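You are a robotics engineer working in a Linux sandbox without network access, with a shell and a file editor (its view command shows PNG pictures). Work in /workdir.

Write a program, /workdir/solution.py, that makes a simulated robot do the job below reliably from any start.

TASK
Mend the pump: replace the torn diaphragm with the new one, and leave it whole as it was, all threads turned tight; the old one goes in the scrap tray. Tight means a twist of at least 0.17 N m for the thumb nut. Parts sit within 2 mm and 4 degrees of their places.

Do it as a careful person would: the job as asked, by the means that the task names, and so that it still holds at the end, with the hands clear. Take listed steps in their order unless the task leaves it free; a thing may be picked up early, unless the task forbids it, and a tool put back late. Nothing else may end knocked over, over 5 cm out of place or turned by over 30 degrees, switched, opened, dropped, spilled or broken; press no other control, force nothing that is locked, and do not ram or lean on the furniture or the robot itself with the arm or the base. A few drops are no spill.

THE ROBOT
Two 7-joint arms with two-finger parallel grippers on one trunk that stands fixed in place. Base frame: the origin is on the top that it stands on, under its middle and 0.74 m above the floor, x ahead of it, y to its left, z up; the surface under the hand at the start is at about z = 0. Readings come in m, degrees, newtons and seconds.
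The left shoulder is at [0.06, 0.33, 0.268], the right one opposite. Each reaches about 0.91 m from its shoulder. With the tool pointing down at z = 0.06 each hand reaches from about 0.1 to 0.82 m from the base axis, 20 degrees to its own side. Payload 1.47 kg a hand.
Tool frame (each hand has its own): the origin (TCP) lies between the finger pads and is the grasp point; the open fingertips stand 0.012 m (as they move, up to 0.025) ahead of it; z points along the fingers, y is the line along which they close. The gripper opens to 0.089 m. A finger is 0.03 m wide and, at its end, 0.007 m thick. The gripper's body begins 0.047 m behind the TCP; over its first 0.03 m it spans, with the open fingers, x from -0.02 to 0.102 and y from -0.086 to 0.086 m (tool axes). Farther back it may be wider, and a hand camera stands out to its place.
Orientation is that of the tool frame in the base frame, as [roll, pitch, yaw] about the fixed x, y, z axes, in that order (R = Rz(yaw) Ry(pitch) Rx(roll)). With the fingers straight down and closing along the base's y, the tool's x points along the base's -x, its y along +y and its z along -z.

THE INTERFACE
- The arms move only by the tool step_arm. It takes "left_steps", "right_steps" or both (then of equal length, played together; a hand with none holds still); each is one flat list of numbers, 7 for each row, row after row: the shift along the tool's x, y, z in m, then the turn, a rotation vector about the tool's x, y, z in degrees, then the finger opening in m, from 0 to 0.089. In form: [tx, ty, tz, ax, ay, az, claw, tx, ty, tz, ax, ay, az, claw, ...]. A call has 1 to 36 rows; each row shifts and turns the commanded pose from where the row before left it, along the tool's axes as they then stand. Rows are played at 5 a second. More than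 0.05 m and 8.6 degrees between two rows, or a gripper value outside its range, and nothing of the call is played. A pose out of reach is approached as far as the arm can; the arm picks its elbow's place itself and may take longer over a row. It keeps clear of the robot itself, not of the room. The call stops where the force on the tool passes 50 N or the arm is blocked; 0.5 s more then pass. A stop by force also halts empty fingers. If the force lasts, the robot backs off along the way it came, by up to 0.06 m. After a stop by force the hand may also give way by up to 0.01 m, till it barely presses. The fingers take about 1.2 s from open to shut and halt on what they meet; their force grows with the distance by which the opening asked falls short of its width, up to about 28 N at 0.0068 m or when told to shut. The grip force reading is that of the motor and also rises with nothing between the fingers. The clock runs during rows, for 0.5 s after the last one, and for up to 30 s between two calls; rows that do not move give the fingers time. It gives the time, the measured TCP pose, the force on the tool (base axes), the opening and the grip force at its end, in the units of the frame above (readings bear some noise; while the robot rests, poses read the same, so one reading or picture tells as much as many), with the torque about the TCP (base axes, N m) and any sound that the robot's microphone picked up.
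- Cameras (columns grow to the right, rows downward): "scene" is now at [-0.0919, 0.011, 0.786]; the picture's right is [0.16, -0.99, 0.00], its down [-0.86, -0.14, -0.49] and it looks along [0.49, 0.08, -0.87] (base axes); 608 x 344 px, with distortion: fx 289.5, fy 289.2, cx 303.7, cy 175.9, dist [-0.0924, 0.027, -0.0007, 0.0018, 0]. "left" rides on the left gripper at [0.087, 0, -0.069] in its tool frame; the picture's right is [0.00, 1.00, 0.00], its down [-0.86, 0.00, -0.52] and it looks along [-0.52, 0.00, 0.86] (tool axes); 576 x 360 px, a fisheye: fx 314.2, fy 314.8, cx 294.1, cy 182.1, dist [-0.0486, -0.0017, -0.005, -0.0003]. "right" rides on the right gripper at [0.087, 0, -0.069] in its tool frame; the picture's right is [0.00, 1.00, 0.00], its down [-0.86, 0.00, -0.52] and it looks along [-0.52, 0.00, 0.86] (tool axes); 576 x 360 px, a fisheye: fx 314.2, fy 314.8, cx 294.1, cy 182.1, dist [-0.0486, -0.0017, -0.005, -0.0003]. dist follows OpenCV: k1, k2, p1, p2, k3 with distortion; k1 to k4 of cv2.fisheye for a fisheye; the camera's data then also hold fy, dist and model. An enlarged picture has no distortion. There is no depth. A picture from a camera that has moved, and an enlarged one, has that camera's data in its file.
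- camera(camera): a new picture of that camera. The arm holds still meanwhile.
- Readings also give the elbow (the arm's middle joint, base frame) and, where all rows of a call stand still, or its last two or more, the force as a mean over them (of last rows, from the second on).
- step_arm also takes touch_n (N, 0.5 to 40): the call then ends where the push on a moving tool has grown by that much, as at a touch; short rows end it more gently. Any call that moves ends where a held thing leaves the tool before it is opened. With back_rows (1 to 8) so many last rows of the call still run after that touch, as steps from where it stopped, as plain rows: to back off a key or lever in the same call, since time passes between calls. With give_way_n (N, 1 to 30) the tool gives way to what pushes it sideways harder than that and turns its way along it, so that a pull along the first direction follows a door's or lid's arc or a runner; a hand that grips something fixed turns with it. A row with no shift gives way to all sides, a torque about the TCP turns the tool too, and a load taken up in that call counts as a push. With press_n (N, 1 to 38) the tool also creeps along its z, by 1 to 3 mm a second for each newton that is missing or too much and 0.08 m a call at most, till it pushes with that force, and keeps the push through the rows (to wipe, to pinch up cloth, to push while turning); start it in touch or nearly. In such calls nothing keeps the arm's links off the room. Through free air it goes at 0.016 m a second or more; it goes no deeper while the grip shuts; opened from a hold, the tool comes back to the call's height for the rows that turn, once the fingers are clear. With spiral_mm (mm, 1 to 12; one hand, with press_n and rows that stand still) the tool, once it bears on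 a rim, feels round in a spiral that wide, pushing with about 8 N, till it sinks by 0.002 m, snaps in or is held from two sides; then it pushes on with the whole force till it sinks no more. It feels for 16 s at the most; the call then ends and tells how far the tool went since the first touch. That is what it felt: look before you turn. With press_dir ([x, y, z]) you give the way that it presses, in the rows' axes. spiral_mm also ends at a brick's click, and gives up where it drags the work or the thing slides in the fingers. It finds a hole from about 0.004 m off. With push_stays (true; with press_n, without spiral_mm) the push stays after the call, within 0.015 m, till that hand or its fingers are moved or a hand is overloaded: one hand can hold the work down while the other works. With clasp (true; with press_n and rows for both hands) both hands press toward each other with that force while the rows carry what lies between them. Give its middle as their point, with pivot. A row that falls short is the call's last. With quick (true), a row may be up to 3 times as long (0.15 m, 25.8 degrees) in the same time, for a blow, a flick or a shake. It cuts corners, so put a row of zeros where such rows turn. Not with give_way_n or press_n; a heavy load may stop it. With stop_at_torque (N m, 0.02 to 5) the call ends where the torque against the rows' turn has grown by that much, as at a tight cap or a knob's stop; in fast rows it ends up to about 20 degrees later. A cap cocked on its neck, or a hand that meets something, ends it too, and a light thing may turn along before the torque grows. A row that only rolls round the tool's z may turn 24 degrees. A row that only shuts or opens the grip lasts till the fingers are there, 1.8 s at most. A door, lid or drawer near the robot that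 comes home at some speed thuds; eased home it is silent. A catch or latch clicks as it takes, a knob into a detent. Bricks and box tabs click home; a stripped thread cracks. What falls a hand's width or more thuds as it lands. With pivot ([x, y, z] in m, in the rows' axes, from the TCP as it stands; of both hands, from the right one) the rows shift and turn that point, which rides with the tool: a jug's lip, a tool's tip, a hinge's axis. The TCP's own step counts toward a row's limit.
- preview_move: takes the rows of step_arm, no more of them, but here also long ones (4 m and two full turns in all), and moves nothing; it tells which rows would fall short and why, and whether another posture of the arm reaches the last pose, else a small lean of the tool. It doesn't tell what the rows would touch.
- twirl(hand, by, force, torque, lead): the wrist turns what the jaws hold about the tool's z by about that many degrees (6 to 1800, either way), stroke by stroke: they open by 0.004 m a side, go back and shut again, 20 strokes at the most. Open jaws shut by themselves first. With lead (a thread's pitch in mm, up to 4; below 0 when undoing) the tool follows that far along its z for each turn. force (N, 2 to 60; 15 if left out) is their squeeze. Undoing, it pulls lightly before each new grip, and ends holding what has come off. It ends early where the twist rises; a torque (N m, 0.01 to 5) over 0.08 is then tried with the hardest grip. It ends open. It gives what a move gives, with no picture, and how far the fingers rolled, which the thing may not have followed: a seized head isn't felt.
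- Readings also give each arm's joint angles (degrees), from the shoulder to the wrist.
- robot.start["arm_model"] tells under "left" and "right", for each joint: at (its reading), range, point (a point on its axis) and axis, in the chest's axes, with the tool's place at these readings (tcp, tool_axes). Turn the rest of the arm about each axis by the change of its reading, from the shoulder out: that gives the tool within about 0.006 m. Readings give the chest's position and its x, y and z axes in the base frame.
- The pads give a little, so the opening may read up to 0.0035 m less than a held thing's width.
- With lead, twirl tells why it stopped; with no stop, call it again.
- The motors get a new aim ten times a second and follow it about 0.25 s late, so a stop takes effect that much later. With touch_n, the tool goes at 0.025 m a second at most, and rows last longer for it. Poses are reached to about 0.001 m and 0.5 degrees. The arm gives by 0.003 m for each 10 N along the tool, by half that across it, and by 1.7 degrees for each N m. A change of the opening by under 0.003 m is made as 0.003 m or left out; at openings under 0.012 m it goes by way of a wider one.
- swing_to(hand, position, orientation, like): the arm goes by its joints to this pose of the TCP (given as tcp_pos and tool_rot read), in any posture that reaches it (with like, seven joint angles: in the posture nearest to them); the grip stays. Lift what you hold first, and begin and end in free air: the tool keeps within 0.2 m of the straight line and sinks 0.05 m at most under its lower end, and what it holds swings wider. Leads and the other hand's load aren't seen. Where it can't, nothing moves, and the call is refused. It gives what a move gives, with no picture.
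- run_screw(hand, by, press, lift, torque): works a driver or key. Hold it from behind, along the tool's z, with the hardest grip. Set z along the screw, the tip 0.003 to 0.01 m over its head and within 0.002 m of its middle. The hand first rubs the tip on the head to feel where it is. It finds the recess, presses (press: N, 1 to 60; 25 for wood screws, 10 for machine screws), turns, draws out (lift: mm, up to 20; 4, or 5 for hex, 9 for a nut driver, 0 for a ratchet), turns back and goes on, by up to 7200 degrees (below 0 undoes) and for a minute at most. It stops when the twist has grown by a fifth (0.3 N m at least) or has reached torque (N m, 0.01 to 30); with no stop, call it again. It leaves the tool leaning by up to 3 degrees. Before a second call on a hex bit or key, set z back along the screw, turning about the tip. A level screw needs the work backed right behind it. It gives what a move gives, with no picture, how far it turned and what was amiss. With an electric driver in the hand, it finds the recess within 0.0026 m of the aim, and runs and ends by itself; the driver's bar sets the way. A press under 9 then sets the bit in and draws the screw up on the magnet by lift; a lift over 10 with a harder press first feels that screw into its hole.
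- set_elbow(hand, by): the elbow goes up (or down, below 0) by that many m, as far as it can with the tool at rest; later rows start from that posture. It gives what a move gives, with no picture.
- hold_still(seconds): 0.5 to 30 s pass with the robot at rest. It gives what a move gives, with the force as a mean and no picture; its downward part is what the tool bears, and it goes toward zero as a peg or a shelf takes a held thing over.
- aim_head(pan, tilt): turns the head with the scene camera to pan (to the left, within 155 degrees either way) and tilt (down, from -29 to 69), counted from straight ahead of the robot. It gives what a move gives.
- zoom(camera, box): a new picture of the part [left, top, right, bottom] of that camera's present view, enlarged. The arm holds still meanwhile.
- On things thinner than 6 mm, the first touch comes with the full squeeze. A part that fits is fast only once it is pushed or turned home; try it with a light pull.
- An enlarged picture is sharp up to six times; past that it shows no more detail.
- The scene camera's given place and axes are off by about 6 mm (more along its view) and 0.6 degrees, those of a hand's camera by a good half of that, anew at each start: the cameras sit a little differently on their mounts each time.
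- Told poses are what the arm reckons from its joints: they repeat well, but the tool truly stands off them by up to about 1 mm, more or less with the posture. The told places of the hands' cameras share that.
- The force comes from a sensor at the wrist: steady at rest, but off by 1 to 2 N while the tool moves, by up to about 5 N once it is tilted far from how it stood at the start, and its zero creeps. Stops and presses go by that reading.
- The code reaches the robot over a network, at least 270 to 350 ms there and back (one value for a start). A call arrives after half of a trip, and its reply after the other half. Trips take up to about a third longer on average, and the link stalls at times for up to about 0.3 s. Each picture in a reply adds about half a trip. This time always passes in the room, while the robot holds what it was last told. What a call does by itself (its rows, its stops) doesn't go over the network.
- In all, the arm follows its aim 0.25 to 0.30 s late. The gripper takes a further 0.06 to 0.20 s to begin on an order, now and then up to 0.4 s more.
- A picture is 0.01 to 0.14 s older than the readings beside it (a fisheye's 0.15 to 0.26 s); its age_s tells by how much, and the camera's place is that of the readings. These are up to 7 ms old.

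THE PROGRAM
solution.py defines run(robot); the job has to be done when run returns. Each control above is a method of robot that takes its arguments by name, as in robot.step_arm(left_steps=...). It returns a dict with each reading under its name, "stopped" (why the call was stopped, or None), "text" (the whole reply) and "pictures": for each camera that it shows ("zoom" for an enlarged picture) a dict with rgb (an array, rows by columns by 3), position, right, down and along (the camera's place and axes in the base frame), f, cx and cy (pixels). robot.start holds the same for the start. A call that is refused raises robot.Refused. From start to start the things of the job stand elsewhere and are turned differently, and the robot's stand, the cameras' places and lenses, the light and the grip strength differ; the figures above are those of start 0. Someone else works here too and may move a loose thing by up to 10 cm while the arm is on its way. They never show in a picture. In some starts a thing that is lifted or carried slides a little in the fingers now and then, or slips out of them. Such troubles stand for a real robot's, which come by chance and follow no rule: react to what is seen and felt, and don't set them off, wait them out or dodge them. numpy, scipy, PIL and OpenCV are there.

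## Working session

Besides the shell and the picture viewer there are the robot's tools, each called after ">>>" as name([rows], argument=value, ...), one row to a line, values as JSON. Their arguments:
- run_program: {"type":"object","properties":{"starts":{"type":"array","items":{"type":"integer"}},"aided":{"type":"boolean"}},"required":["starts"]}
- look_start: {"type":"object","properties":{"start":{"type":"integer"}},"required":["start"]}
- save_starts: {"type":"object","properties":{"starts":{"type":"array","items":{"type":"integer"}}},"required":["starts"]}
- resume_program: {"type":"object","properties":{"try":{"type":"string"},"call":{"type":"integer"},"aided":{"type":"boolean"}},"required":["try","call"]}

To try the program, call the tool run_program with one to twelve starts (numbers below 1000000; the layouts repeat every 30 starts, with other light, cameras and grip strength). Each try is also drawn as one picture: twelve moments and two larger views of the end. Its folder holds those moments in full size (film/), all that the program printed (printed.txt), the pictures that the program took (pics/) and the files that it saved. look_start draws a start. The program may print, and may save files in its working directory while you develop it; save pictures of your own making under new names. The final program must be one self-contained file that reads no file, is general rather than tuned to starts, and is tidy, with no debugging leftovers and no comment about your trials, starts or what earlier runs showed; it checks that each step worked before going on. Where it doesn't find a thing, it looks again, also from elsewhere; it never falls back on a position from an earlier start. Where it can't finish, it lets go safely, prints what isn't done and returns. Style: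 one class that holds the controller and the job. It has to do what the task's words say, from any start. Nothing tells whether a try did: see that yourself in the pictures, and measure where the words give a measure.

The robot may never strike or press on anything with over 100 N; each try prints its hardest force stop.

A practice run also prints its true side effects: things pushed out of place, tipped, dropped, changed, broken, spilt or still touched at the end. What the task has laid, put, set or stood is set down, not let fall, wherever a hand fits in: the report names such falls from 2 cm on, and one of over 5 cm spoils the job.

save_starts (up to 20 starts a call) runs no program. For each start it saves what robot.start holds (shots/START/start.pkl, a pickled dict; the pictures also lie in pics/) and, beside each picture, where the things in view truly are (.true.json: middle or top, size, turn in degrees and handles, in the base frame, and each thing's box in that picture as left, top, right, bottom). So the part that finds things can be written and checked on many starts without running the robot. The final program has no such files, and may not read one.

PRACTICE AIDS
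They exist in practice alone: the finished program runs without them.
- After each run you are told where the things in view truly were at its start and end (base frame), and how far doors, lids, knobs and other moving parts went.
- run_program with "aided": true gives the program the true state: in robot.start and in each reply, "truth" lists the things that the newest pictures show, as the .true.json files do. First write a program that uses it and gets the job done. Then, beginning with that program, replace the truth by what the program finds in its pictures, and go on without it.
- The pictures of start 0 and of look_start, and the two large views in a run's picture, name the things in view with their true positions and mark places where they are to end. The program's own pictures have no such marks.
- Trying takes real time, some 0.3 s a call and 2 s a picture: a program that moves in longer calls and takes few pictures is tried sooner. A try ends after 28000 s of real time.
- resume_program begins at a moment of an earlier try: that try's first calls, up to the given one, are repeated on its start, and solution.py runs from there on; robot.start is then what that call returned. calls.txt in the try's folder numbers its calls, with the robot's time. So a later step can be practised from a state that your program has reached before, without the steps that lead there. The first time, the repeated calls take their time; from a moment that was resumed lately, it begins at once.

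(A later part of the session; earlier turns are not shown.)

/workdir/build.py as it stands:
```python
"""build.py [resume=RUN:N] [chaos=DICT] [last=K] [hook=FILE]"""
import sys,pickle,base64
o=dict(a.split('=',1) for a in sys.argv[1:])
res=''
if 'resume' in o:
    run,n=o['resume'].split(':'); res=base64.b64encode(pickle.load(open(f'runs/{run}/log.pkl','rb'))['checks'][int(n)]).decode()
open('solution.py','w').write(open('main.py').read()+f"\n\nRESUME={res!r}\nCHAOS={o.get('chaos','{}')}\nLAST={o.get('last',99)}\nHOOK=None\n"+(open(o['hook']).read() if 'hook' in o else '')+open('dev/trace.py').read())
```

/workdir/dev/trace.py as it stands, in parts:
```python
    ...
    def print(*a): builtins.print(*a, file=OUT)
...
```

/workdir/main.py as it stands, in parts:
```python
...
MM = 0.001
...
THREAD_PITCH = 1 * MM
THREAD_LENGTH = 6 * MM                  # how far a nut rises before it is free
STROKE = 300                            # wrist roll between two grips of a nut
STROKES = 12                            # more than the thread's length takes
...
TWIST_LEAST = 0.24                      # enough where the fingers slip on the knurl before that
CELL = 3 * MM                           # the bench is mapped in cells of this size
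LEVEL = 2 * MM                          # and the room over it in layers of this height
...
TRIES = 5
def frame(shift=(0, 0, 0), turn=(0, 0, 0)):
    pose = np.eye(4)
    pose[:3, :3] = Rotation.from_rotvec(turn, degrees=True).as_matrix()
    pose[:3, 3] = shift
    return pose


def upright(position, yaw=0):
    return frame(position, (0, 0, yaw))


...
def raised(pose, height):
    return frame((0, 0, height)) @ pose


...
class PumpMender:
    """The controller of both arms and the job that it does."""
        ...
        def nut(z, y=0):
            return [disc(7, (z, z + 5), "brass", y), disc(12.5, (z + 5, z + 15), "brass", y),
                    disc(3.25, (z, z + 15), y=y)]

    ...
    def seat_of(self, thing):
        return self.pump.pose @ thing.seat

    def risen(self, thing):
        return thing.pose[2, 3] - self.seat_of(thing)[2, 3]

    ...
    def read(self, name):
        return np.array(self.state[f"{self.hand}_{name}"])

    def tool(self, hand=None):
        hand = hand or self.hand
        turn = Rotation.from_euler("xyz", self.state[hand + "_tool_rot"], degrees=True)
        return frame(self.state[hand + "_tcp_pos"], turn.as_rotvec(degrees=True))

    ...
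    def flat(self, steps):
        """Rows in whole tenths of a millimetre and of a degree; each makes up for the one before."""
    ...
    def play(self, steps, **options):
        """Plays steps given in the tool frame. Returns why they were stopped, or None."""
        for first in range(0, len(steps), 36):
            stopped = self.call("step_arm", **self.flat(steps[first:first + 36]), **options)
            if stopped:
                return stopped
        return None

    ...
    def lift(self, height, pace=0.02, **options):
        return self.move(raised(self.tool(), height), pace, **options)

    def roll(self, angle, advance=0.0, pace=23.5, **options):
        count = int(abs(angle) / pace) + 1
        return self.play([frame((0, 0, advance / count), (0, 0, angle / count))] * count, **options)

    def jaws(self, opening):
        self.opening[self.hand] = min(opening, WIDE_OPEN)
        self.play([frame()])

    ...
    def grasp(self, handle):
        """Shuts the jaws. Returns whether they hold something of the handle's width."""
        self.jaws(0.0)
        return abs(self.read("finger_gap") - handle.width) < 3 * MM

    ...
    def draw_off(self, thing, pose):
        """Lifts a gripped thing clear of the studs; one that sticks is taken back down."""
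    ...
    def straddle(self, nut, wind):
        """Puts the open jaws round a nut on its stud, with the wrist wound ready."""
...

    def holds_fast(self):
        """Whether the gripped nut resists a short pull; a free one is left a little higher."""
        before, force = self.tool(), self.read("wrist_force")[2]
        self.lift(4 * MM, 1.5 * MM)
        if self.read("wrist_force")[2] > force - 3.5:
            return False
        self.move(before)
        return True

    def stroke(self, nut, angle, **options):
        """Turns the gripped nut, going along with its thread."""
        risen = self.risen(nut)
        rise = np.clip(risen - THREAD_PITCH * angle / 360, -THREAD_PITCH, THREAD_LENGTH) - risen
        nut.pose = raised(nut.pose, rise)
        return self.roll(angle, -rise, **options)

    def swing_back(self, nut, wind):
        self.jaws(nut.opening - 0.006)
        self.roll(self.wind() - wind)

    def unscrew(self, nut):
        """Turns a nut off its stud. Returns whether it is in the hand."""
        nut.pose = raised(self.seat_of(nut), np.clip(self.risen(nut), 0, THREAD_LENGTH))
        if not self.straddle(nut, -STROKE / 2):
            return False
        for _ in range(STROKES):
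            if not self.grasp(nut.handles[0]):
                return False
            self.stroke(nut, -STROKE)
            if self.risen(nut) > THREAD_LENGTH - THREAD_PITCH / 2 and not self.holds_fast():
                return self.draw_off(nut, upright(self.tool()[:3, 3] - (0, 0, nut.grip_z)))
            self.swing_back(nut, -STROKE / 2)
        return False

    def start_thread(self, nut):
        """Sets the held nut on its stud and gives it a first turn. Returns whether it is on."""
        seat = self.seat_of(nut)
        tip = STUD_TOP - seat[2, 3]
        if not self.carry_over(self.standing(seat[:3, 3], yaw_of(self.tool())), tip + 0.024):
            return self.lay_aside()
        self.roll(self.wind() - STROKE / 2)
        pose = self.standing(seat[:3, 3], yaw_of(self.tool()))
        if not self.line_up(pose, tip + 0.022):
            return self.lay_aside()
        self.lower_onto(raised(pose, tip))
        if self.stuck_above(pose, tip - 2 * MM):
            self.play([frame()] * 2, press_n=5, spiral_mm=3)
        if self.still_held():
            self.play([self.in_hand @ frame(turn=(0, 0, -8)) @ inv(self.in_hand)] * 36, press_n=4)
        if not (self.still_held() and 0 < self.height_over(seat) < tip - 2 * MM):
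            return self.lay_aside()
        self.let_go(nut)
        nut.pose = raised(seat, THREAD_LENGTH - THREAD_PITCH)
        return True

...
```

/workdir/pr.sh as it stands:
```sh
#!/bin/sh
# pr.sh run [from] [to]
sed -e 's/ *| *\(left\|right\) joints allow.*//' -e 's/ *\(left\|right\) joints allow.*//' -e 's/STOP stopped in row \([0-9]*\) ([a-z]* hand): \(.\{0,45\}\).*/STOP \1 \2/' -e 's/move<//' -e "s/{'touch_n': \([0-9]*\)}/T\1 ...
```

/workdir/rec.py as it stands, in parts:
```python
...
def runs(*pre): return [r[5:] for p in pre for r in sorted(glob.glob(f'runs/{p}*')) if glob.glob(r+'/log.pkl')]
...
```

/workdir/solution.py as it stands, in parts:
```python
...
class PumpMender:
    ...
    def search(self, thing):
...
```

>>> resume_program(try="040_start208", call=39, aided=true)

```text
start 208: the program ran to its end; ended at 99 s after 27 calls; force stops 0; side effects: pump nut1 is still touched; picture: runs/046_start208/film.png
truly, at the start (base frame, m): new diaphragm middle [0.414, 0.125, 0.007], turned 96.0 degrees; valve plate middle [0.298, -0.03, 0.06], turned -90.0 degrees; pump head middle [0.298, -0.03, 0.079], turned -90.0 degrees; thumb nut middle [0.298, -0.001, 0.095], turned -90.0 degrees; thumb nut middle [0.298, -0.059, 0.095], turned -90.0 degrees; scrap tray top [0.368, -0.175, 0.004], turned -90.0 degrees; pump leaflet middle [0.582, -0.035, 0.133], turned -98.0 degrees; knurled nut middle [0.318, 0.272, 0.014], turned -90.0 degrees; small fan middle [0.418, 0.345, 0.008], turned -90.0 degrees; knurled nut middle [0.258, 0.272, 0.014], turned -90.0 degrees; scrap tray middle [0.368, -0.175, 0.011], turned -90.0 degrees; heat sink middle [0.288, 0.343, 0.019], turned -90.0 degrees; processor middle [0.468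, 0.469, 0.021], turned -90.0 degrees
truly, at the end (base frame, m): new diaphragm middle [0.414, 0.125, 0.007], turned 96.0 degrees; valve plate middle [0.298, -0.03, 0.06], turned -90.0 degrees; pump head middle [0.298, -0.03, 0.079], turned -90.0 degrees; thumb nut middle [0.298, -0.001, 0.095], turned -90.0 degrees; thumb nut middle [0.298, -0.059, 0.096], turned -146.0 degrees; scrap tray top [0.368, -0.175, 0.004], turned -90.0 degrees; scrap tray middle [0.368, -0.175, 0.011], turned -90.0 degrees; pump leaflet middle [0.582, -0.035, 0.133], turned -98.0 degrees; heat sink middle [0.288, 0.343, 0.019], turned -90.0 degrees; knurled nut middle [0.318, 0.272, 0.014], turned -90.0 degrees; knurled nut middle [0.258, 0.272, 0.014], turned -90.0 degrees; processor middle [0.468, 0.469, 0.021], turned -90.0 degrees; small fan middle [0.418, 0.345, 0.008], turned -90.0 degrees; mainboard test stand middle [0.308, 0.54, 0.021], turned -90.0 degrees; graphics card middle [0.462, 0.573, 0.04], turned -90.0 degrees; mainboard leaflet middle [0.622, 0.54, 0.133], turned -90.0 degrees
start [0.2977, -0.06, 0.1165] [-179.7, 0.1, -106.0] [-2.8, 0.5, 0.3] [0.03, 0.0, 0.0] 0.024 [(-90.0, 0.088), (-90.0, 0.088)] 
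0 [0.2981, -0.0601, 0.1165] [-179.7, 0.1, -82.7] [-3.0, 1.2, 0.2] [0.03, -0.04, -0.04] 0.024 [(-90.0, 0.088), (-66.0, 0.088)] 
1 [0.2986, -0.06, 0.1166] [-179.9, -0.1, -59.8] [0.0, 1.1, 0.2] [-0.04, 0.0, -0.03] 0.024 [(-90.0, 0.088), (-43.0, 0.088)] 
2 [0.2989, -0.0598, 0.1166] [-179.9, -0.1, -36.7] [1.4, 0.9, 0.1] [-0.01, -0.01, -0.01] 0.024 [(-90.0, 0.088), (-20.0, 0.088)] 
3 [0.299, -0.0595, 0.1167] [-179.9, -0.1, -14.0] [0.1, 3.0, 0.2] [0.03, -0.03, -0.03] 0.024 [(-90.0, 0.088), (3.0, 0.088)] 
4 [0.2987, -0.0591, 0.1168] [-179.8, -0.2, 9.1] [0.1, 4.1, 0.1] [0.02, -0.01, -0.04] 0.024 [(-90.0, 0.088), (26.0, 0.088)] 
5 [0.2982, -0.059, 0.1169] [179.9, -0.3, 32.2] [0.2, 3.7, 0.2] [0.05, -0.02, -0.01] 0.0231 [(-90.0, 0.088), (52.0, 0.088)] 
6 [0.2984, -0.0589, 0.1169] [179.9, -0.2, 55.3] [0.4, 2.9, 0.0] [0.05, 0.0, -0.04] 0.0231 [(-90.0, 0.088), (76.0, 0.088)] 
7 [0.2983, -0.0588, 0.117] [-180.0, -0.2, 78.2] [-1.8, 2.9, 0.1] [0.07, 0.01, -0.04] 0.0231 [(-90.0, 0.088), (99.0, 0.088)] 
8 [0.2982, -0.0588, 0.1171] [179.9, -0.1, 101.4] [-2.3, 3.2, 0.2] [0.09, 0.01, -0.04] 0.0231 [(-90.0, 0.088), (122.0, 0.089)] 
9 [0.298, -0.0589, 0.1171] [179.9, -0.1, 124.1] [-1.8, 3.1, -0.2] [0.02, 0.04, -0.04] 0.0231 [(-90.0, 0.088), (145.0, 0.089)] 
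10 [0.2979, -0.0589, 0.1172] [180.0, 0.0, 147.2] [-1.4, 2.9, -0.5] [0.06, 0.06, -0.04] 0.0231 [(-90.0, 0.088), (168.0, 0.089)] 
11 [0.2979, -0.0591, 0.1173] [180.0, 0.1, 170.2] [-1.7, 3.2, -0.1] [0.0, -0.02, -0.04] 0.0231 [(-90.0, 0.088), (-169.0, 0.089)] 
12 [0.2979, -0.0592, 0.1173] [-179.9, 0.1, -166.7] [-2.0, 2.7, -0.1] [0.02, -0.02, -0.04] 0.0231 [(-90.0, 0.088), (-146.0, 0.089)]
```

```bash
cd /workdir && cp main.py solution.py; cat runs/046_start208/printed.txt
```

```text
start [0.2977, -0.06, 0.1165] [-179.7, 0.1, -106.0] [-2.8, 0.5, 0.3] [0.03, 0.0, 0.0] 0.024 [(-90.0, 0.088), (-90.0, 0.088)] 
0 [0.2981, -0.0601, 0.1165] [-179.7, 0.1, -82.7] [-3.0, 1.2, 0.2] [0.03, -0.04, -0.04] 0.024 [(-90.0, 0.088), (-66.0, 0.088)] 
1 [0.2986, -0.06, 0.1166] [-179.9, -0.1, -59.8] [0.0, 1.1, 0.2] [-0.04, 0.0, -0.03] 0.024 [(-90.0, 0.088), (-43.0, 0.088)] 
2 [0.2989, -0.0598, 0.1166] [-179.9, -0.1, -36.7] [1.4, 0.9, 0.1] [-0.01, -0.01, -0.01] 0.024 [(-90.0, 0.088), (-20.0, 0.088)] 
3 [0.299, -0.0595, 0.1167] [-179.9, -0.1, -14.0] [0.1, 3.0, 0.2] [0.03, -0.03, -0.03] 0.024 [(-90.0, 0.088), (3.0, 0.088)] 
4 [0.2987, -0.0591, 0.1168] [-179.8, -0.2, 9.1] [0.1, 4.1, 0.1] [0.02, -0.01, -0.04] 0.024 [(-90.0, 0.088), (26.0, 0.088)] 
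5 [0.2982, -0.059, 0.1169] [179.9, -0.3, 32.2] [0.2, 3.7, 0.2] [0.05, -0.02, -0.01] 0.0231 [(-90.0, 0.088), (52.0, 0.088)] 
6 [0.2984, -0.0589, 0.1169] [179.9, -0.2, 55.3] [0.4, 2.9, 0.0] [0.05, 0.0, -0.04] 0.0231 [(-90.0, 0.088), (76.0, 0.088)] 
7 [0.2983, -0.0588, 0.117] [-180.0, -0.2, 78.2] [-1.8, 2.9, 0.1] [0.07, 0.01, -0.04] 0.0231 [(-90.0, 0.088), (99.0, 0.088)] 
8 [0.2982, -0.0588, 0.1171] [179.9, -0.1, 101.4] [-2.3, 3.2, 0.2] [0.09, 0.01, -0.04] 0.0231 [(-90.0, 0.088), (122.0, 0.089)] 
9 [0.298, -0.0589, 0.1171] [179.9, -0.1, 124.1] [-1.8, 3.1, -0.2] [0.02, 0.04, -0.04] 0.0231 [(-90.0, 0.088), (145.0, 0.089)] 
10 [0.2979, -0.0589, 0.1172] [180.0, 0.0, 147.2] [-1.4, 2.9, -0.5] [0.06, 0.06, -0.04] 0.0231 [(-90.0, 0.088), (168.0, 0.089)] 
11 [0.2979, -0.0591, 0.1173] [180.0, 0.1, 170.2] [-1.7, 3.2, -0.1] [0.0, -0.02, -0.04] 0.0231 [(-90.0, 0.088), (-169.0, 0.089)] 
12 [0.2979, -0.0592, 0.1173] [-179.9, 0.1, -166.7] [-2.0, 2.7, -0.1] [0.02, -0.02, -0.04] 0.0231 [(-90.0, 0.088), (-146.0, 0.089)] 
```

```bash
cd /workdir && cat > probe3.py <<'E'


def run(robot):
    def show(tag, r):
        t = [t for t in robot.camera(camera='right').get('truth') or [] if 'thumb' in t['name']]
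        print(tag, r['clock'], r['right_tcp_pos'], r['right_tool_rot'], r['right_wrist_force'], r['right_wrist_torque'], r['right_finger_gap'], r['right_joint angles'],
              [(x['yaw'], x['foot_top_z'][0]) for x in t])
        print(r['text'].split('\n')[-3:])
    m = PumpMender.__new__(PumpMender)
    m.robot, m.state, m.hand, m.opening = robot, robot.start, 'right', {'right': 0.0}
    print(robot.start['clock'], robot.start['right_joint angles'], robot.start['text'].split('\n')[-3:])
    steps = [frame((0, 0, -MM * 300 / 360 / 13), (0, 0, -300 / 13))] * 13
    print(m.flat(steps))
    m.play(steps[:K])
    show('end', m.state)
E
(cat main.py probe3.py; echo "K=13") > solution.py
```

```text
(no output)
```

>>> resume_program(try="040_start208", call=39, aided=true)

```text
start 208: the program ran to its end; ended at 83 s after 2 calls; force stops 0; side effects: pump nut1 is still touched; picture: runs/047_start208/film.png
truly, at the start (base frame, m): new diaphragm middle [0.414, 0.125, 0.007], turned 96.0 degrees; valve plate middle [0.298, -0.03, 0.06], turned -90.0 degrees; pump head middle [0.298, -0.03, 0.079], turned -90.0 degrees; thumb nut middle [0.298, -0.001, 0.095], turned -90.0 degrees; thumb nut middle [0.298, -0.059, 0.095], turned -90.0 degrees; scrap tray top [0.368, -0.175, 0.004], turned -90.0 degrees; pump leaflet middle [0.582, -0.035, 0.133], turned -98.0 degrees; knurled nut middle [0.318, 0.272, 0.014], turned -90.0 degrees; small fan middle [0.418, 0.345, 0.008], turned -90.0 degrees; knurled nut middle [0.258, 0.272, 0.014], turned -90.0 degrees; scrap tray middle [0.368, -0.175, 0.011], turned -90.0 degrees; heat sink middle [0.288, 0.343, 0.019], turned -90.0 degrees; processor middle [0.468, 0.469, 0.021], turned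 -90.0 degrees
truly, at the end (base frame, m): new diaphragm middle [0.414, 0.125, 0.007], turned 96.0 degrees; valve plate middle [0.298, -0.03, 0.06], turned -90.0 degrees; pump head middle [0.298, -0.03, 0.079], turned -90.0 degrees; thumb nut middle [0.298, -0.001, 0.095], turned -90.0 degrees; thumb nut middle [0.298, -0.059, 0.096], turned -145.0 degrees; scrap tray top [0.368, -0.175, 0.004], turned -90.0 degrees; scrap tray middle [0.368, -0.175, 0.011], turned -90.0 degrees; pump leaflet middle [0.582, -0.035, 0.133], turned -98.0 degrees; heat sink middle [0.288, 0.343, 0.019], turned -90.0 degrees; knurled nut middle [0.318, 0.272, 0.014], turned -90.0 degrees; knurled nut middle [0.258, 0.272, 0.014], turned -90.0 degrees; processor middle [0.468, 0.469, 0.021], turned -90.0 degrees; small fan middle [0.418, 0.345, 0.008], turned -90.0 degrees; mainboard test stand middle [0.308, 0.54, 0.021], turned -90.0 degrees; graphics card middle [0.462, 0.573, 0.04], turned -90.0 degrees; mainboard leaflet middle [0.622, 0.54, 0.133], turned -90.0 degrees
79.2 [26.2, -11.8, 22.9, 148.8, 6.4, 42.1, 149.9] ['chest position: [0.0, -0.0002, 0.2681]', 'chest axes: [[1.0, 0.0, 0.0], [0.0, 1.0, 0.0], [0.0, 0.0, 1.0]]', 'head pan, tilt: [0.0, 60.1]']
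{'right_steps': [0.0, 0.0, -0.0001, 0.0, 0.0, -23.1, 0.0, 0.0, 0.0, -0.0, 0.0, 0.0, -23.1, 0.0, 0.0, 0.0, -0.0001, 0.0, 0.0, -23.0, 0.0, 0.0, 0.0, -0.0001, 0.0, 0.0, -23.1, 0.0, 0.0, 0.0, -0.0, 0.0, 0.0, -23.1, 0.0, 0.0, 0.0, -0.0001, 0.0, 0.0, -23.1, 0.0, 0.0, 0.0, -0.0, 0.0, 0.0, -23.0, 0.0, 0.0, 0.0, -0.0001, 0.0, 0.0, -23.1, 0.0, 0.0, 0.0, -0.0001, 0.0, 0.0, -23.1, 0.0, 0.0, 0.0, -0.0, 0.0, 0.0, -23.1, 0.0, 0.0, 0.0, -0.0001, 0.0, 0.0, -23.0, 0.0, 0.0, 0.0, -0.0001, 0.0, 0.0, -23.1, 0.0, 0.0, 0.0, -0.0, 0.0, 0.0, -23.1, 0.0]}
end 82.7 [0.2981, -0.0592, 0.1174] [179.9, -0.1, -165.7] [-3.2, 2.0, -0.1] [0.2, 0.09, -0.04] 0.0231 [58.4, -10.9, -9.9, 148.4, -2.6, 42.4, -143.7] [(-90.0, 0.088), (-145.0, 0.089)]
['chest position: [0.0, -0.0002, 0.2681]', 'chest axes: [[1.0, 0.0, 0.0], [0.0, 1.0, 0.0], [0.0, 0.0, 1.0]]', 'head pan, tilt: [0.0, 60.1]']
```

```bash
cd /workdir && cp main.py solution.py; cat runs/047_start208/printed.txt
```

```text
79.2 [26.2, -11.8, 22.9, 148.8, 6.4, 42.1, 149.9] ['chest position: [0.0, -0.0002, 0.2681]', 'chest axes: [[1.0, 0.0, 0.0], [0.0, 1.0, 0.0], [0.0, 0.0, 1.0]]', 'head pan, tilt: [0.0, 60.1]']
{'right_steps': [0.0, 0.0, -0.0001, 0.0, 0.0, -23.1, 0.0, 0.0, 0.0, -0.0, 0.0, 0.0, -23.1, 0.0, 0.0, 0.0, -0.0001, 0.0, 0.0, -23.0, 0.0, 0.0, 0.0, -0.0001, 0.0, 0.0, -23.1, 0.0, 0.0, 0.0, -0.0, 0.0, 0.0, -23.1, 0.0, 0.0, 0.0, -0.0001, 0.0, 0.0, -23.1, 0.0, 0.0, 0.0, -0.0, 0.0, 0.0, -23.0, 0.0, 0.0, 0.0, -0.0001, 0.0, 0.0, -23.1, 0.0, 0.0, 0.0, -0.0001, 0.0, 0.0, -23.1, 0.0, 0.0, 0.0, -0.0, 0.0, 0.0, -23.1, 0.0, 0.0, 0.0, -0.0001, 0.0, 0.0, -23.0, 0.0, 0.0, 0.0, -0.0001, 0.0, 0.0, -23.1, 0.0, 0.0, 0.0, -0.0, 0.0, 0.0, -23.1, 0.0]}
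end 82.7 [0.2981, -0.0592, 0.1174] [179.9, -0.1, -165.7] [-3.2, 2.0, -0.1] [0.2, 0.09, -0.04] 0.0231 [58.4, -10.9, -9.9, 148.4, -2.6, 42.4, -143.7] [(-90.0, 0.088), (-145.0, 0.089)]
['chest position: [0.0, -0.0002, 0.2681]', 'chest axes: [[1.0, 0.0, 0.0], [0.0, 1.0, 0.0], [0.0, 0.0, 1.0]]', 'head pan, tilt: [0.0, 60.1]']
```

```bash
cd /workdir && python - <<'E'
import glob,re,collections
tz=[];runs=collections.Counter();n=0
for f in sorted(glob.glob('runs/*/trace.txt')):
    for l in open(f):
        if 'stroke<unscrew' in l:
            m=re.search(r'Tz(-?[0-9.]+)',l)
            if m:
                v=float(m.group(1)); tz.append(v)
                if abs(v)>0.08: runs[f]+=1; print(f,l[:130].strip())
import numpy as np
tz=np.array(tz);print(len(tz),np.percentile(tz,[0,0.1,1,50,99,99.9,100]),runs)
E
cat > probe4.py <<'E'
def run(robot):
    def show(tag, r):
        t = [t for t in robot.camera(camera='right').get('truth') or [] if 'thumb' in t['name']]
        more = [l for l in r['text'].split('\n') if not l.startswith(('left', 'right', 'chest', 'head', 'clock'))]
        print(tag, r['clock'], r['right_tcp_pos'], r['right_wrist_force'], r['right_wrist_torque'], r['right_finger_gap'], r['right_joint angles'][6],
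              [(x['yaw'], x['foot_top_z'][0]) for x in t], ' | '.join(more)[:300])
    robot.step_arm(right_steps=[0]*6+[0.034])
    robot.step_arm(right_steps=[0,0,0,0,0,23,0.034]*6)
    for i in range(3):
        show(i, robot.twirl(hand='right', by=-300, force=60, torque=1.0, lead=-1))
E
cp probe4.py solution.py
```

```text
runs/018_start7/trace.txt 84  180.2 l roll<stroke<unscrew (297.6 -7.1 123.3 y96.9 t0.1) F[0.1, 0.1, 0.4] Tz-0.23 g24.4/27 w151
1105 [-0.23 -0.04 -0.04 -0.01  0.03  0.04  0.05] Counter({'runs/018_start7/trace.txt': 1})
```

>>> resume_program(try="040_start208", call=40, aided=true)

```text
start 208: the program ran to its end; ended at 185 s after 8 calls; force stops 0; side effects: none; picture: runs/048_start208/film.png
truly, at the start (base frame, m): new diaphragm middle [0.414, 0.125, 0.007], turned 96.0 degrees; valve plate middle [0.298, -0.03, 0.06], turned -90.0 degrees; pump head middle [0.298, -0.03, 0.079], turned -90.0 degrees; thumb nut middle [0.298, -0.001, 0.095], turned -90.0 degrees; thumb nut middle [0.298, -0.059, 0.095], turned -90.0 degrees; scrap tray top [0.368, -0.175, 0.004], turned -90.0 degrees; pump leaflet middle [0.582, -0.035, 0.133], turned -98.0 degrees; knurled nut middle [0.318, 0.272, 0.014], turned -90.0 degrees; small fan middle [0.418, 0.345, 0.008], turned -90.0 degrees; knurled nut middle [0.258, 0.272, 0.014], turned -90.0 degrees; scrap tray middle [0.368, -0.175, 0.011], turned -90.0 degrees; heat sink middle [0.288, 0.343, 0.019], turned -90.0 degrees; processor middle [0.468, 0.469, 0.021], turned -90.0 degrees
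truly, at the end (base frame, m): new diaphragm middle [0.414, 0.125, 0.007], turned 96.0 degrees; valve plate middle [0.298, -0.03, 0.06], turned -90.0 degrees; pump head middle [0.298, -0.03, 0.079], turned -90.0 degrees; thumb nut middle [0.298, -0.001, 0.095], turned -85.0 degrees; thumb nut middle [0.298, -0.059, 0.095], turned -146.0 degrees; scrap tray top [0.368, -0.175, 0.004], turned -90.0 degrees; scrap tray middle [0.368, -0.175, 0.011], turned -90.0 degrees; pump leaflet middle [0.582, -0.035, 0.133], turned -98.0 degrees; heat sink middle [0.288, 0.343, 0.019], turned -90.0 degrees; knurled nut middle [0.318, 0.272, 0.014], turned -90.0 degrees; knurled nut middle [0.258, 0.272, 0.014], turned -90.0 degrees; processor middle [0.468, 0.469, 0.021], turned -90.0 degrees; small fan middle [0.418, 0.345, 0.008], turned -90.0 degrees; mainboard test stand middle [0.308, 0.54, 0.021], turned -90.0 degrees; graphics card middle [0.462, 0.573, 0.04], turned -90.0 degrees; mainboard leaflet middle [0.622, 0.54, 0.133], turned -90.0 degrees
0 112.7 [0.2984, -0.0591, 0.1188] [0.1, -0.2, 0.0] [0.03, 0.02, -0.02] 0.0364 -127.1 [(-85.0, 0.088), (-150.0, 0.088)] fingers rolled: -300.0 | strokes: 3
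1 147.7 [0.2983, -0.0597, 0.1187] [0.0, -0.2, 0.1] [0.03, 0.0, -0.02] 0.0367 -69.3 [(-85.0, 0.088), (-149.0, 0.088)] fingers rolled: -300.0 | strokes: 3
2 184.2 [0.2979, -0.0594, 0.119] [-0.1, -0.3, 0.1] [0.04, -0.02, -0.01] 0.0376 -8.8 [(-85.0, 0.088), (-146.0, 0.088)] fingers rolled: -300.0 | strokes: 4
```

```bash
cd /workdir && cp main.py solution.py
```

```text
(no output)
```

```bash
cd /workdir && W=150 ./pr.sh 018_start7 76 100; cat > probe5.py <<'E'
def run(robot):
    def show(tag, r):
        t = [t for t in robot.camera(camera='right').get('truth') or [] if 'thumb' in t['name']]
        print(tag, r['clock'], r['right_tcp_pos'], r['right_wrist_force'], r['right_wrist_torque'], r['right_finger_gap'], r['right_joint angles'][6],
              [(x['yaw'], x['foot_top_z'][0]) for x in t], r['stopped'])
    go = lambda rows, **k: robot.step_arm(right_steps=rows, **k)
    def back(n, a=23):
        go([0]*6+[0.034]); go([0,0,0,0,0,a,0.034]*n); return go([0]*7)
    show('back', back(12))
    show('fast', go([0,0,0,0,0,-23,0]*12)); back(12)
    show('fast', go([0,0,0,0,0,-23,0]*12)); back(12)
    show('mid', go([0,0,0,0,0,-7.66,0]*36)); back(12)
    show('slow', go([0,0,0,0,0,-1.28,0]*36)); back(2)
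    go([0,0,-0.004,0,0,0,0])
    show('pull', go([0,0,0,0,0,-23,0]*12)); go([0]*6+[0.034]); go([0,0,0.004,0,0,0,0.034]); back(12)
    show('press', go([0,0,0,0,0,-7.66,0]*36, press_n=15)); back(12)
    show('deep', go([0]*7))
    for k in range(3):
        go([0,0.003,0,0,0,0,0])
        show('side', go([0,0,0,0,0,-7.66,0]*6, pivot=[0,-0.003,0])); go([0]*6+[0.04]); go([0,-0.003,0,0,0,0,0.04]); back(2)
    show('quick', go([0,0,0,0,0,-25,0]*9, quick=True)); back(10, 22.5)
    for k in range(3):
        show('rock', go(([0,0,0,0,0,-20,0]+[0,0,0,0,0,10,0])*12)); back(6, 20)
E
cp probe5.py solution.py
```

```text
 76  164.6 l travel<search<take (297.7 -8.0 249.4 y96.0 t0.2) F[0.1, -0.1, -0.3] Tz0.00 g40.0/0 w145   
 78 look search<take<bring valve_pla(298 20 60 y-90 t0) pump_head(298 20 79 y-90 t0) thumb_nut(298 49 95 y-90 t0) thumb_nut(298 -9 101 y152 t0) scrap_
      settle first thumb nut (297.5 -7.5 98.0 y0.0 t0.0) -> (297.6 -7.3 98.0 y0.0 t0.0) a=0.52 [0.0s]
      settle first thumb nut (297.5 51.5 103.0 y0.0 t0.0) -> (298.1 51.1 103.0 y0.0 t0.0) a=0.27 [0.0s]
      settle first thumb nut (298.5 -54.0 0.0 y0.0 t0.0) -> (298.4 -54.0 0.0 y0.0 t0.0) a=0.09 [0.0s]
      candidates first thumb nut (297.6 -7.3 98.0 y0.0 t0.0) l=0.91 a=0.52 (298.1 51.1 103.0 y0.0 t0.0) l=0.91 a=0.27 (298.4 -54.0 0.0 y0.0 t0.0) l=0.
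 79  168.5 l travel<straddle<unscrew (297.4 -8.0 150.4 y96.0 t0.1) F[-0.2, 0.0, -0.1] Tz-0.01 g40.0/0 w148   
 80  171.9 l roll<straddle<unscrew (297.4 -8.6 150.1 y157.6 t0.1) F[-0.1, -0.1, -0.2] Tz0.00 g40.0/0 w-149   
 81  172.9 l reach_down<straddle<unscrew (297.4 -8.8 150.2 y157.8 t0.1) F[-0.2, 0.0, -0.2] Tz0.00 g40.0/0 w-149   
 82  175.2 l reach_down<straddle<unscrew (297.4 -7.5 123.0 y157.3 t0.1) F[-0.2, -0.2, -0.2] Tz0.01 g40.0/0 w-148 T5  
 83  176.8 l jaws<grasp<unscrew (296.8 -8.4 123.7 y157.3 t0.0) F[-1.1, -2.3, -0.1] Tz-0.01 g24.7/28 w-148   
 84  180.2 l roll<stroke<unscrew (297.6 -7.1 123.3 y96.9 t0.1) F[0.1, 0.1, 0.4] Tz-0.23 g24.4/27 w151   
 85  181.7 l lift<holds_fast<unscrew (297.8 -7.3 127.2 y97.4 t0.1) F[-0.2, -0.1, -0.4] Tz0.00 g24.4/28 w151   
      hold in_hand (0.0 0.1 29.0 y97.4 t0.1) c=1.00 [0.0s]
 86  183.4 l lift<draw_off<unscrew (297.7 -7.8 149.6 y97.4 t0.1) F[-0.1, -0.1, -0.5] Tz0.00 g24.4/28 w150 T10  
      free_place (249.6 -87.5 0.0 y172.6 t0.0) [0.5s]
 88  189.8 l travel<carry_over<put_on_bench (249.7 -87.8 150.1 y-89.9 t0.2) F[0.1, 0.0, -0.4] Tz0.00 g24.4/28 w-22   
 89  191.2 l travel<carry_over<put_on_bench (249.2 -87.0 68.7 y-89.8 t0.2) F[-0.2, 0.1, -0.3] Tz-0.01 g24.4/29 w-17   
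 90  193.9 l lower_onto<set_down<put_on_bench (249.8 -87.8 35.4 y-90.2 t0.2) F[0.1, -0.2, -0.4] Tz0.00 g24.4/28 w-15 T4  
 91  196.7 l lower_onto<set_down<put_on_bench (249.5 -87.9 29.3 y-90.3 t0.0) F[-0.4, -0.2, 0.4] Tz0.00 g24.4/28 w-15 T4 STOP 10 the force on the tool 
      lower_onto 0.3 mm [0.0s]
 92  198.1 l jaws<let_go<set_down (249.5 -87.9 29.3 y-90.3 t0.0) F[0.0, -0.1, 0.1] Tz0.00 g39.3/0 w-15   
 93  200.3 l travel<straddle<unscrew (250.0 -87.5 149.9 y-90.3 t0.1) F[0.1, -0.1, -0.2] Tz-0.01 g39.3/0 w-23   
 94  202.0 l travel<straddle<unscrew (297.1 50.6 149.9 y-90.3 t0.2) F[0.2, 0.1, -0.4] Tz-0.01 g39.3/0 w-45   
 95  203.8 l roll<straddle<unscrew (296.6 49.7 149.9 y164.9 t0.1) F[0.0, 0.0, 0.0] Tz-0.01 g39.3/0 w-147   
 96  204.8 l reach_down<straddle<unscrew (298.1 49.9 150.1 y165.1 t0.1) F[0.0, -0.1, -0.1] Tz-0.02 g39.3/0 w-146   
 97  207.5 l reach_down<straddle<unscrew (297.6 49.9 116.9 y165.1 t0.0) F[0.0, -0.1, 0.1] Tz0.00 g39.3/0 w-146 T5  
 98  209.3 l jaws<grasp<unscrew (297.3 49.5 116.8 y165.0 t0.1) F[-0.6, -2.0, 0.2] Tz-0.08 g23.9/28 w-146   
 99  212.8 l roll<stroke<unscrew (297.7 49.8 117.6 y105.0 t0.1) F[-0.5, -0.4, 0.7] Tz0.00 g23.9/28 w147   
100  214.2 l jaws<swing_back<unscrew (297.7 49.8 117.5 y105.0 t0.1) F[0.0, -0.1, 0.0] Tz-0.01 g34.1/0 w147   
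```

>>> resume_program(try="040_start208", call=40, aided=true)

```text
start 208: the program ran to its end; ended at 247 s after 83 calls; force stops 0; side effects: pump head is still touched; pump nut1 is still touched; picture: runs/049_start208/film.png
truly, at the start (base frame, m): new diaphragm middle [0.414, 0.125, 0.007], turned 96.0 degrees; valve plate middle [0.298, -0.03, 0.06], turned -90.0 degrees; pump head middle [0.298, -0.03, 0.079], turned -90.0 degrees; thumb nut middle [0.298, -0.001, 0.095], turned -90.0 degrees; thumb nut middle [0.298, -0.059, 0.095], turned -90.0 degrees; scrap tray top [0.368, -0.175, 0.004], turned -90.0 degrees; pump leaflet middle [0.582, -0.035, 0.133], turned -98.0 degrees; knurled nut middle [0.318, 0.272, 0.014], turned -90.0 degrees; small fan middle [0.418, 0.345, 0.008], turned -90.0 degrees; knurled nut middle [0.258, 0.272, 0.014], turned -90.0 degrees; scrap tray middle [0.368, -0.175, 0.011], turned -90.0 degrees; heat sink middle [0.288, 0.343, 0.019], turned -90.0 degrees; processor middle [0.468, 0.469, 0.021], turned -90.0 degrees
truly, at the end (base frame, m): new diaphragm middle [0.414, 0.125, 0.007], turned 96.0 degrees; valve plate middle [0.298, -0.03, 0.06], turned -90.0 degrees; pump head middle [0.298, -0.03, 0.079], turned -90.0 degrees; thumb nut middle [0.298, -0.001, 0.095], turned -84.0 degrees; thumb nut middle [0.298, -0.059, 0.098], turned -16.0 degrees; scrap tray top [0.368, -0.175, 0.004], turned -90.0 degrees; scrap tray middle [0.368, -0.175, 0.011], turned -90.0 degrees; pump leaflet middle [0.582, -0.035, 0.133], turned -98.0 degrees; heat sink middle [0.288, 0.343, 0.019], turned -90.0 degrees; knurled nut middle [0.318, 0.272, 0.014], turned -90.0 degrees; knurled nut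 middle [0.258, 0.272, 0.014], turned -90.0 degrees; processor middle [0.468, 0.469, 0.021], turned -90.0 degrees; small fan middle [0.418, 0.345, 0.008], turned -90.0 degrees; mainboard test stand middle [0.308, 0.54, 0.021], turned -90.0 degrees; graphics card middle [0.462, 0.573, 0.04], turned -90.0 degrees; mainboard leaflet middle [0.622, 0.54, 0.133], turned -90.0 degrees
back 88.8 [0.2982, -0.0595, 0.1177] [-1.0, 0.2, 0.1] [0.03, 0.01, -0.07] 0.0236 127.0 [(-85.0, 0.088), (-152.0, 0.088)] None
fast 92.6 [0.2992, -0.0589, 0.118] [-0.2, 3.5, 0.0] [0.0, -0.02, -0.39] 0.024 -143.5 [(-85.0, 0.088), (-151.0, 0.088)] None
fast 102.8 [0.2988, -0.059, 0.1183] [0.0, 2.8, 0.1] [0.13, 0.03, -0.3] 0.024 -143.4 [(-85.0, 0.088), (-150.0, 0.088)] None
mid 117.6 [0.2994, -0.059, 0.1175] [0.7, 3.5, 0.3] [-0.02, -0.11, -0.39] 0.0236 -142.5 [(-85.0, 0.088), (-147.0, 0.088)] None
slow 132.1 [0.299, -0.0595, 0.1173] [0.2, 0.3, 0.2] [-0.01, 0.03, 0.02] 0.0236 81.7 [(-85.0, 0.088), (-145.0, 0.088)] None
pull 140.9 [0.2987, -0.0589, 0.1219] [-0.2, 3.0, -0.3] [0.03, 0.01, -0.27] 0.0231 -143.0 [(-85.0, 0.088), (-144.0, 0.088)] None
press 157.8 [0.293, -0.0604, 0.113] [-18.7, -5.9, 15.0] [0.02, 0.19, -0.08] 0.0228 -143.8 [(-85.0, 0.088), (-9.0, 0.088)] None
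deep 166.1 [0.2983, -0.0596, 0.1135] [-5.3, -2.3, 13.3] [-0.02, 0.05, 0.02] 0.0236 125.7 [(-85.0, 0.088), (-12.0, 0.088)] None
side 169.6 [0.2985, -0.0595, 0.1136] [-0.8, 4.3, 8.7] [0.12, 0.15, -0.04] 0.0231 80.9 [(-85.0, 0.088), (33.0, 0.088)] None
side 181.5 [0.2989, -0.0597, 0.1134] [2.0, 3.2, 6.3] [0.14, 0.2, -0.09] 0.0231 80.7 [(-85.0, 0.088), (76.0, 0.088)] None
side 192.8 [0.2985, -0.0594, 0.1134] [0.0, 3.4, 6.9] [0.15, 0.19, -0.05] 0.0228 80.5 [(-85.0, 0.088), (121.0, 0.089)] None
quick 203.3 [0.298, -0.0591, 0.1139] [-5.9, -2.0, 12.9] [-0.01, 0.27, -0.04] 0.0231 -94.7 [(-85.0, 0.088), (-15.0, 0.089)] None
rock 215.7 [0.2983, -0.059, 0.1136] [-3.4, -2.0, 13.7] [-0.04, 0.12, 0.01] 0.0228 7.4 [(-85.0, 0.088), (105.0, 0.089)] None
rock 227.8 [0.2988, -0.0586, 0.1135] [-2.8, -1.2, 10.6] [-0.03, 0.13, 0.01] 0.0245 7.1 [(-85.0, 0.088), (-134.0, 0.09)] None
rock 240.0 [0.2984, -0.0589, 0.1134] [-2.8, -1.7, 11.5] [-0.03, 0.08, -0.01] 0.0245 7.2 [(-84.0, 0.088), (-16.0, 0.09)] None
```

```bash
cd /workdir && cp main.py solution.py; cat runs/049_start208/printed.txt
```

```text
back 88.8 [0.2982, -0.0595, 0.1177] [-1.0, 0.2, 0.1] [0.03, 0.01, -0.07] 0.0236 127.0 [(-85.0, 0.088), (-152.0, 0.088)] None
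fast 92.6 [0.2992, -0.0589, 0.118] [-0.2, 3.5, 0.0] [0.0, -0.02, -0.39] 0.024 -143.5 [(-85.0, 0.088), (-151.0, 0.088)] None
fast 102.8 [0.2988, -0.059, 0.1183] [0.0, 2.8, 0.1] [0.13, 0.03, -0.3] 0.024 -143.4 [(-85.0, 0.088), (-150.0, 0.088)] None
mid 117.6 [0.2994, -0.059, 0.1175] [0.7, 3.5, 0.3] [-0.02, -0.11, -0.39] 0.0236 -142.5 [(-85.0, 0.088), (-147.0, 0.088)] None
slow 132.1 [0.299, -0.0595, 0.1173] [0.2, 0.3, 0.2] [-0.01, 0.03, 0.02] 0.0236 81.7 [(-85.0, 0.088), (-145.0, 0.088)] None
pull 140.9 [0.2987, -0.0589, 0.1219] [-0.2, 3.0, -0.3] [0.03, 0.01, -0.27] 0.0231 -143.0 [(-85.0, 0.088), (-144.0, 0.088)] None
press 157.8 [0.293, -0.0604, 0.113] [-18.7, -5.9, 15.0] [0.02, 0.19, -0.08] 0.0228 -143.8 [(-85.0, 0.088), (-9.0, 0.088)] None
deep 166.1 [0.2983, -0.0596, 0.1135] [-5.3, -2.3, 13.3] [-0.02, 0.05, 0.02] 0.0236 125.7 [(-85.0, 0.088), (-12.0, 0.088)] None
side 169.6 [0.2985, -0.0595, 0.1136] [-0.8, 4.3, 8.7] [0.12, 0.15, -0.04] 0.0231 80.9 [(-85.0, 0.088), (33.0, 0.088)] None
side 181.5 [0.2989, -0.0597, 0.1134] [2.0, 3.2, 6.3] [0.14, 0.2, -0.09] 0.0231 80.7 [(-85.0, 0.088), (76.0, 0.088)] None
side 192.8 [0.2985, -0.0594, 0.1134] [0.0, 3.4, 6.9] [0.15, 0.19, -0.05] 0.0228 80.5 [(-85.0, 0.088), (121.0, 0.089)] None
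quick 203.3 [0.298, -0.0591, 0.1139] [-5.9, -2.0, 12.9] [-0.01, 0.27, -0.04] 0.0231 -94.7 [(-85.0, 0.088), (-15.0, 0.089)] None
rock 215.7 [0.2983, -0.059, 0.1136] [-3.4, -2.0, 13.7] [-0.04, 0.12, 0.01] 0.0228 7.4 [(-85.0, 0.088), (105.0, 0.089)] None
rock 227.8 [0.2988, -0.0586, 0.1135] [-2.8, -1.2, 10.6] [-0.03, 0.13, 0.01] 0.0245 7.1 [(-85.0, 0.088), (-134.0, 0.09)] None
rock 240.0 [0.2984, -0.0589, 0.1134] [-2.8, -1.7, 11.5] [-0.03, 0.08, -0.01] 0.0245 7.2 [(-84.0, 0.088), (-16.0, 0.09)] None
```

```bash
cd /workdir && python - <<'E'
s=open('main.py').read()
old=s[s.index('    def holds_fast(self):'):s.index('    def stroke(self, nut, angle')]
new='''    def holds_fast(self):
        """Whether the gripped nut resists a short pull; a free one is left a little higher."""
        force = self.read("wrist_force")[2]
        self.lift(4 * MM, 1.5 * MM)
        if self.read("wrist_force")[2] > force - 3.5:
            return False
        self.lift(-4 * MM, 1.5 * MM)
        return True

'''
s=s.replace(old,new)
old=s[s.index('    def unscrew(self, nut):'):s.index('    def start_thread(self, nut):')]
new='''    def work_loose(self, nut):
        """Turns a stiff nut slowly, for as long as the fingers slip on it. Returns whether it runs freely."""
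        for _ in range(TRIES):
            self.swing_back(nut, -STROKE / 2)
            zero, twists = self.read("wrist_torque")[2], []
            gripped = self.grasp(nut.handles[0])
            while gripped and len(twists) < STROKE / 10:
                self.roll(-10, pace=1)
                twists.append(zero - self.read("wrist_torque")[2])
                if len(twists) > 4 and max(twists[-5:]) < TWIST_FREE:
                    return True
        return False

    def unscrew(self, nut):
        """Turns a nut off its stud. Returns whether it is in the hand."""
        nut.pose = raised(self.seat_of(nut), np.clip(self.risen(nut), 0, THREAD_LENGTH))
        if not self.straddle(nut, -STROKE / 2):
            return False
        for _ in range(STROKES):
            zero = self.read("wrist_torque")[2]
            if not self.grasp(nut.handles[0]):
                return False
            self.stroke(nut, -STROKE)
            if zero - self.read("wrist_torque")[2] > TWIST_FREE and not self.work_loose(nut):
                return False
            if self.risen(nut) > THREAD_LENGTH - THREAD_PITCH / 2 and not self.holds_fast():
                return self.draw_off(nut, upright(self.tool()[:3, 3] - (0, 0, nut.grip_z)))
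            self.swing_back(nut, -STROKE / 2)
        return False

'''
s=s.replace(old,new)
s=s.replace('''CELL = 3 * MM ''','''TWIST_FREE = 0.1                        # a nut that runs along its thread takes less
CELL = 3 * MM ''',1)
open('main.py','w').write(s)
E
cat > hook208.py <<'E'
def HOOK(self, k, short):
    if k == 1: self.jaws(0.04)
E
python build.py resume=041_start208:33 last=2 hook=hook208.py
```

```text
(no output)
```

>>> resume_program(try="040_start208", call=40, aided=true)

```text
start 208: the program ran to its end; ended at 491 s after 159 calls; force stops 0; side effects: none; picture: runs/050_start208/film.png
truly, at the start (base frame, m): new diaphragm middle [0.414, 0.125, 0.007], turned 96.0 degrees; valve plate middle [0.298, -0.03, 0.06], turned -90.0 degrees; pump head middle [0.298, -0.03, 0.079], turned -90.0 degrees; thumb nut middle [0.298, -0.001, 0.095], turned -90.0 degrees; thumb nut middle [0.298, -0.059, 0.095], turned -90.0 degrees; scrap tray top [0.368, -0.175, 0.004], turned -90.0 degrees; pump leaflet middle [0.582, -0.035, 0.133], turned -98.0 degrees; knurled nut middle [0.318, 0.272, 0.014], turned -90.0 degrees; small fan middle [0.418, 0.345, 0.008], turned -90.0 degrees; knurled nut middle [0.258, 0.272, 0.014], turned -90.0 degrees; scrap tray middle [0.368, -0.175, 0.011], turned -90.0 degrees; heat sink middle [0.288, 0.343, 0.019], turned -90.0 degrees; processor middle [0.468, 0.469, 0.021], turned -90.0 degrees
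truly, at the end (base frame, m): new diaphragm middle [0.414, 0.125, 0.007], turned 96.0 degrees; valve plate middle [0.298, -0.03, 0.06], turned -90.0 degrees; pump head middle [0.298, -0.03, 0.079], turned -90.0 degrees; thumb nut middle [0.202, 0.065, 0.008], turned 39.0 degrees; thumb nut middle [0.298, 0.077, 0.008], turned 84.0 degrees; scrap tray top [0.368, -0.175, 0.004], turned -90.0 degrees; heat sink middle [0.288, 0.343, 0.019], turned -90.0 degrees; processor middle [0.468, 0.469, 0.021], turned -90.0 degrees; small fan middle [0.418, 0.345, 0.008], turned -90.0 degrees; mainboard test stand middle [0.308, 0.54, 0.021], turned -90.0 degrees; knurled nut middle [0.318, 0.272, 0.014], turned -90.0 degrees; graphics card middle [0.462, 0.573, 0.04], turned -90.0 degrees; knurled nut middle [0.258, 0.272, 0.014], turned -90.0 degrees; mainboard leaflet middle [0.622, 0.54, 0.133], turned -90.0 degrees; scrap tray middle [0.368, -0.175, 0.011], turned -90.0 degrees
The pump is mended.
```

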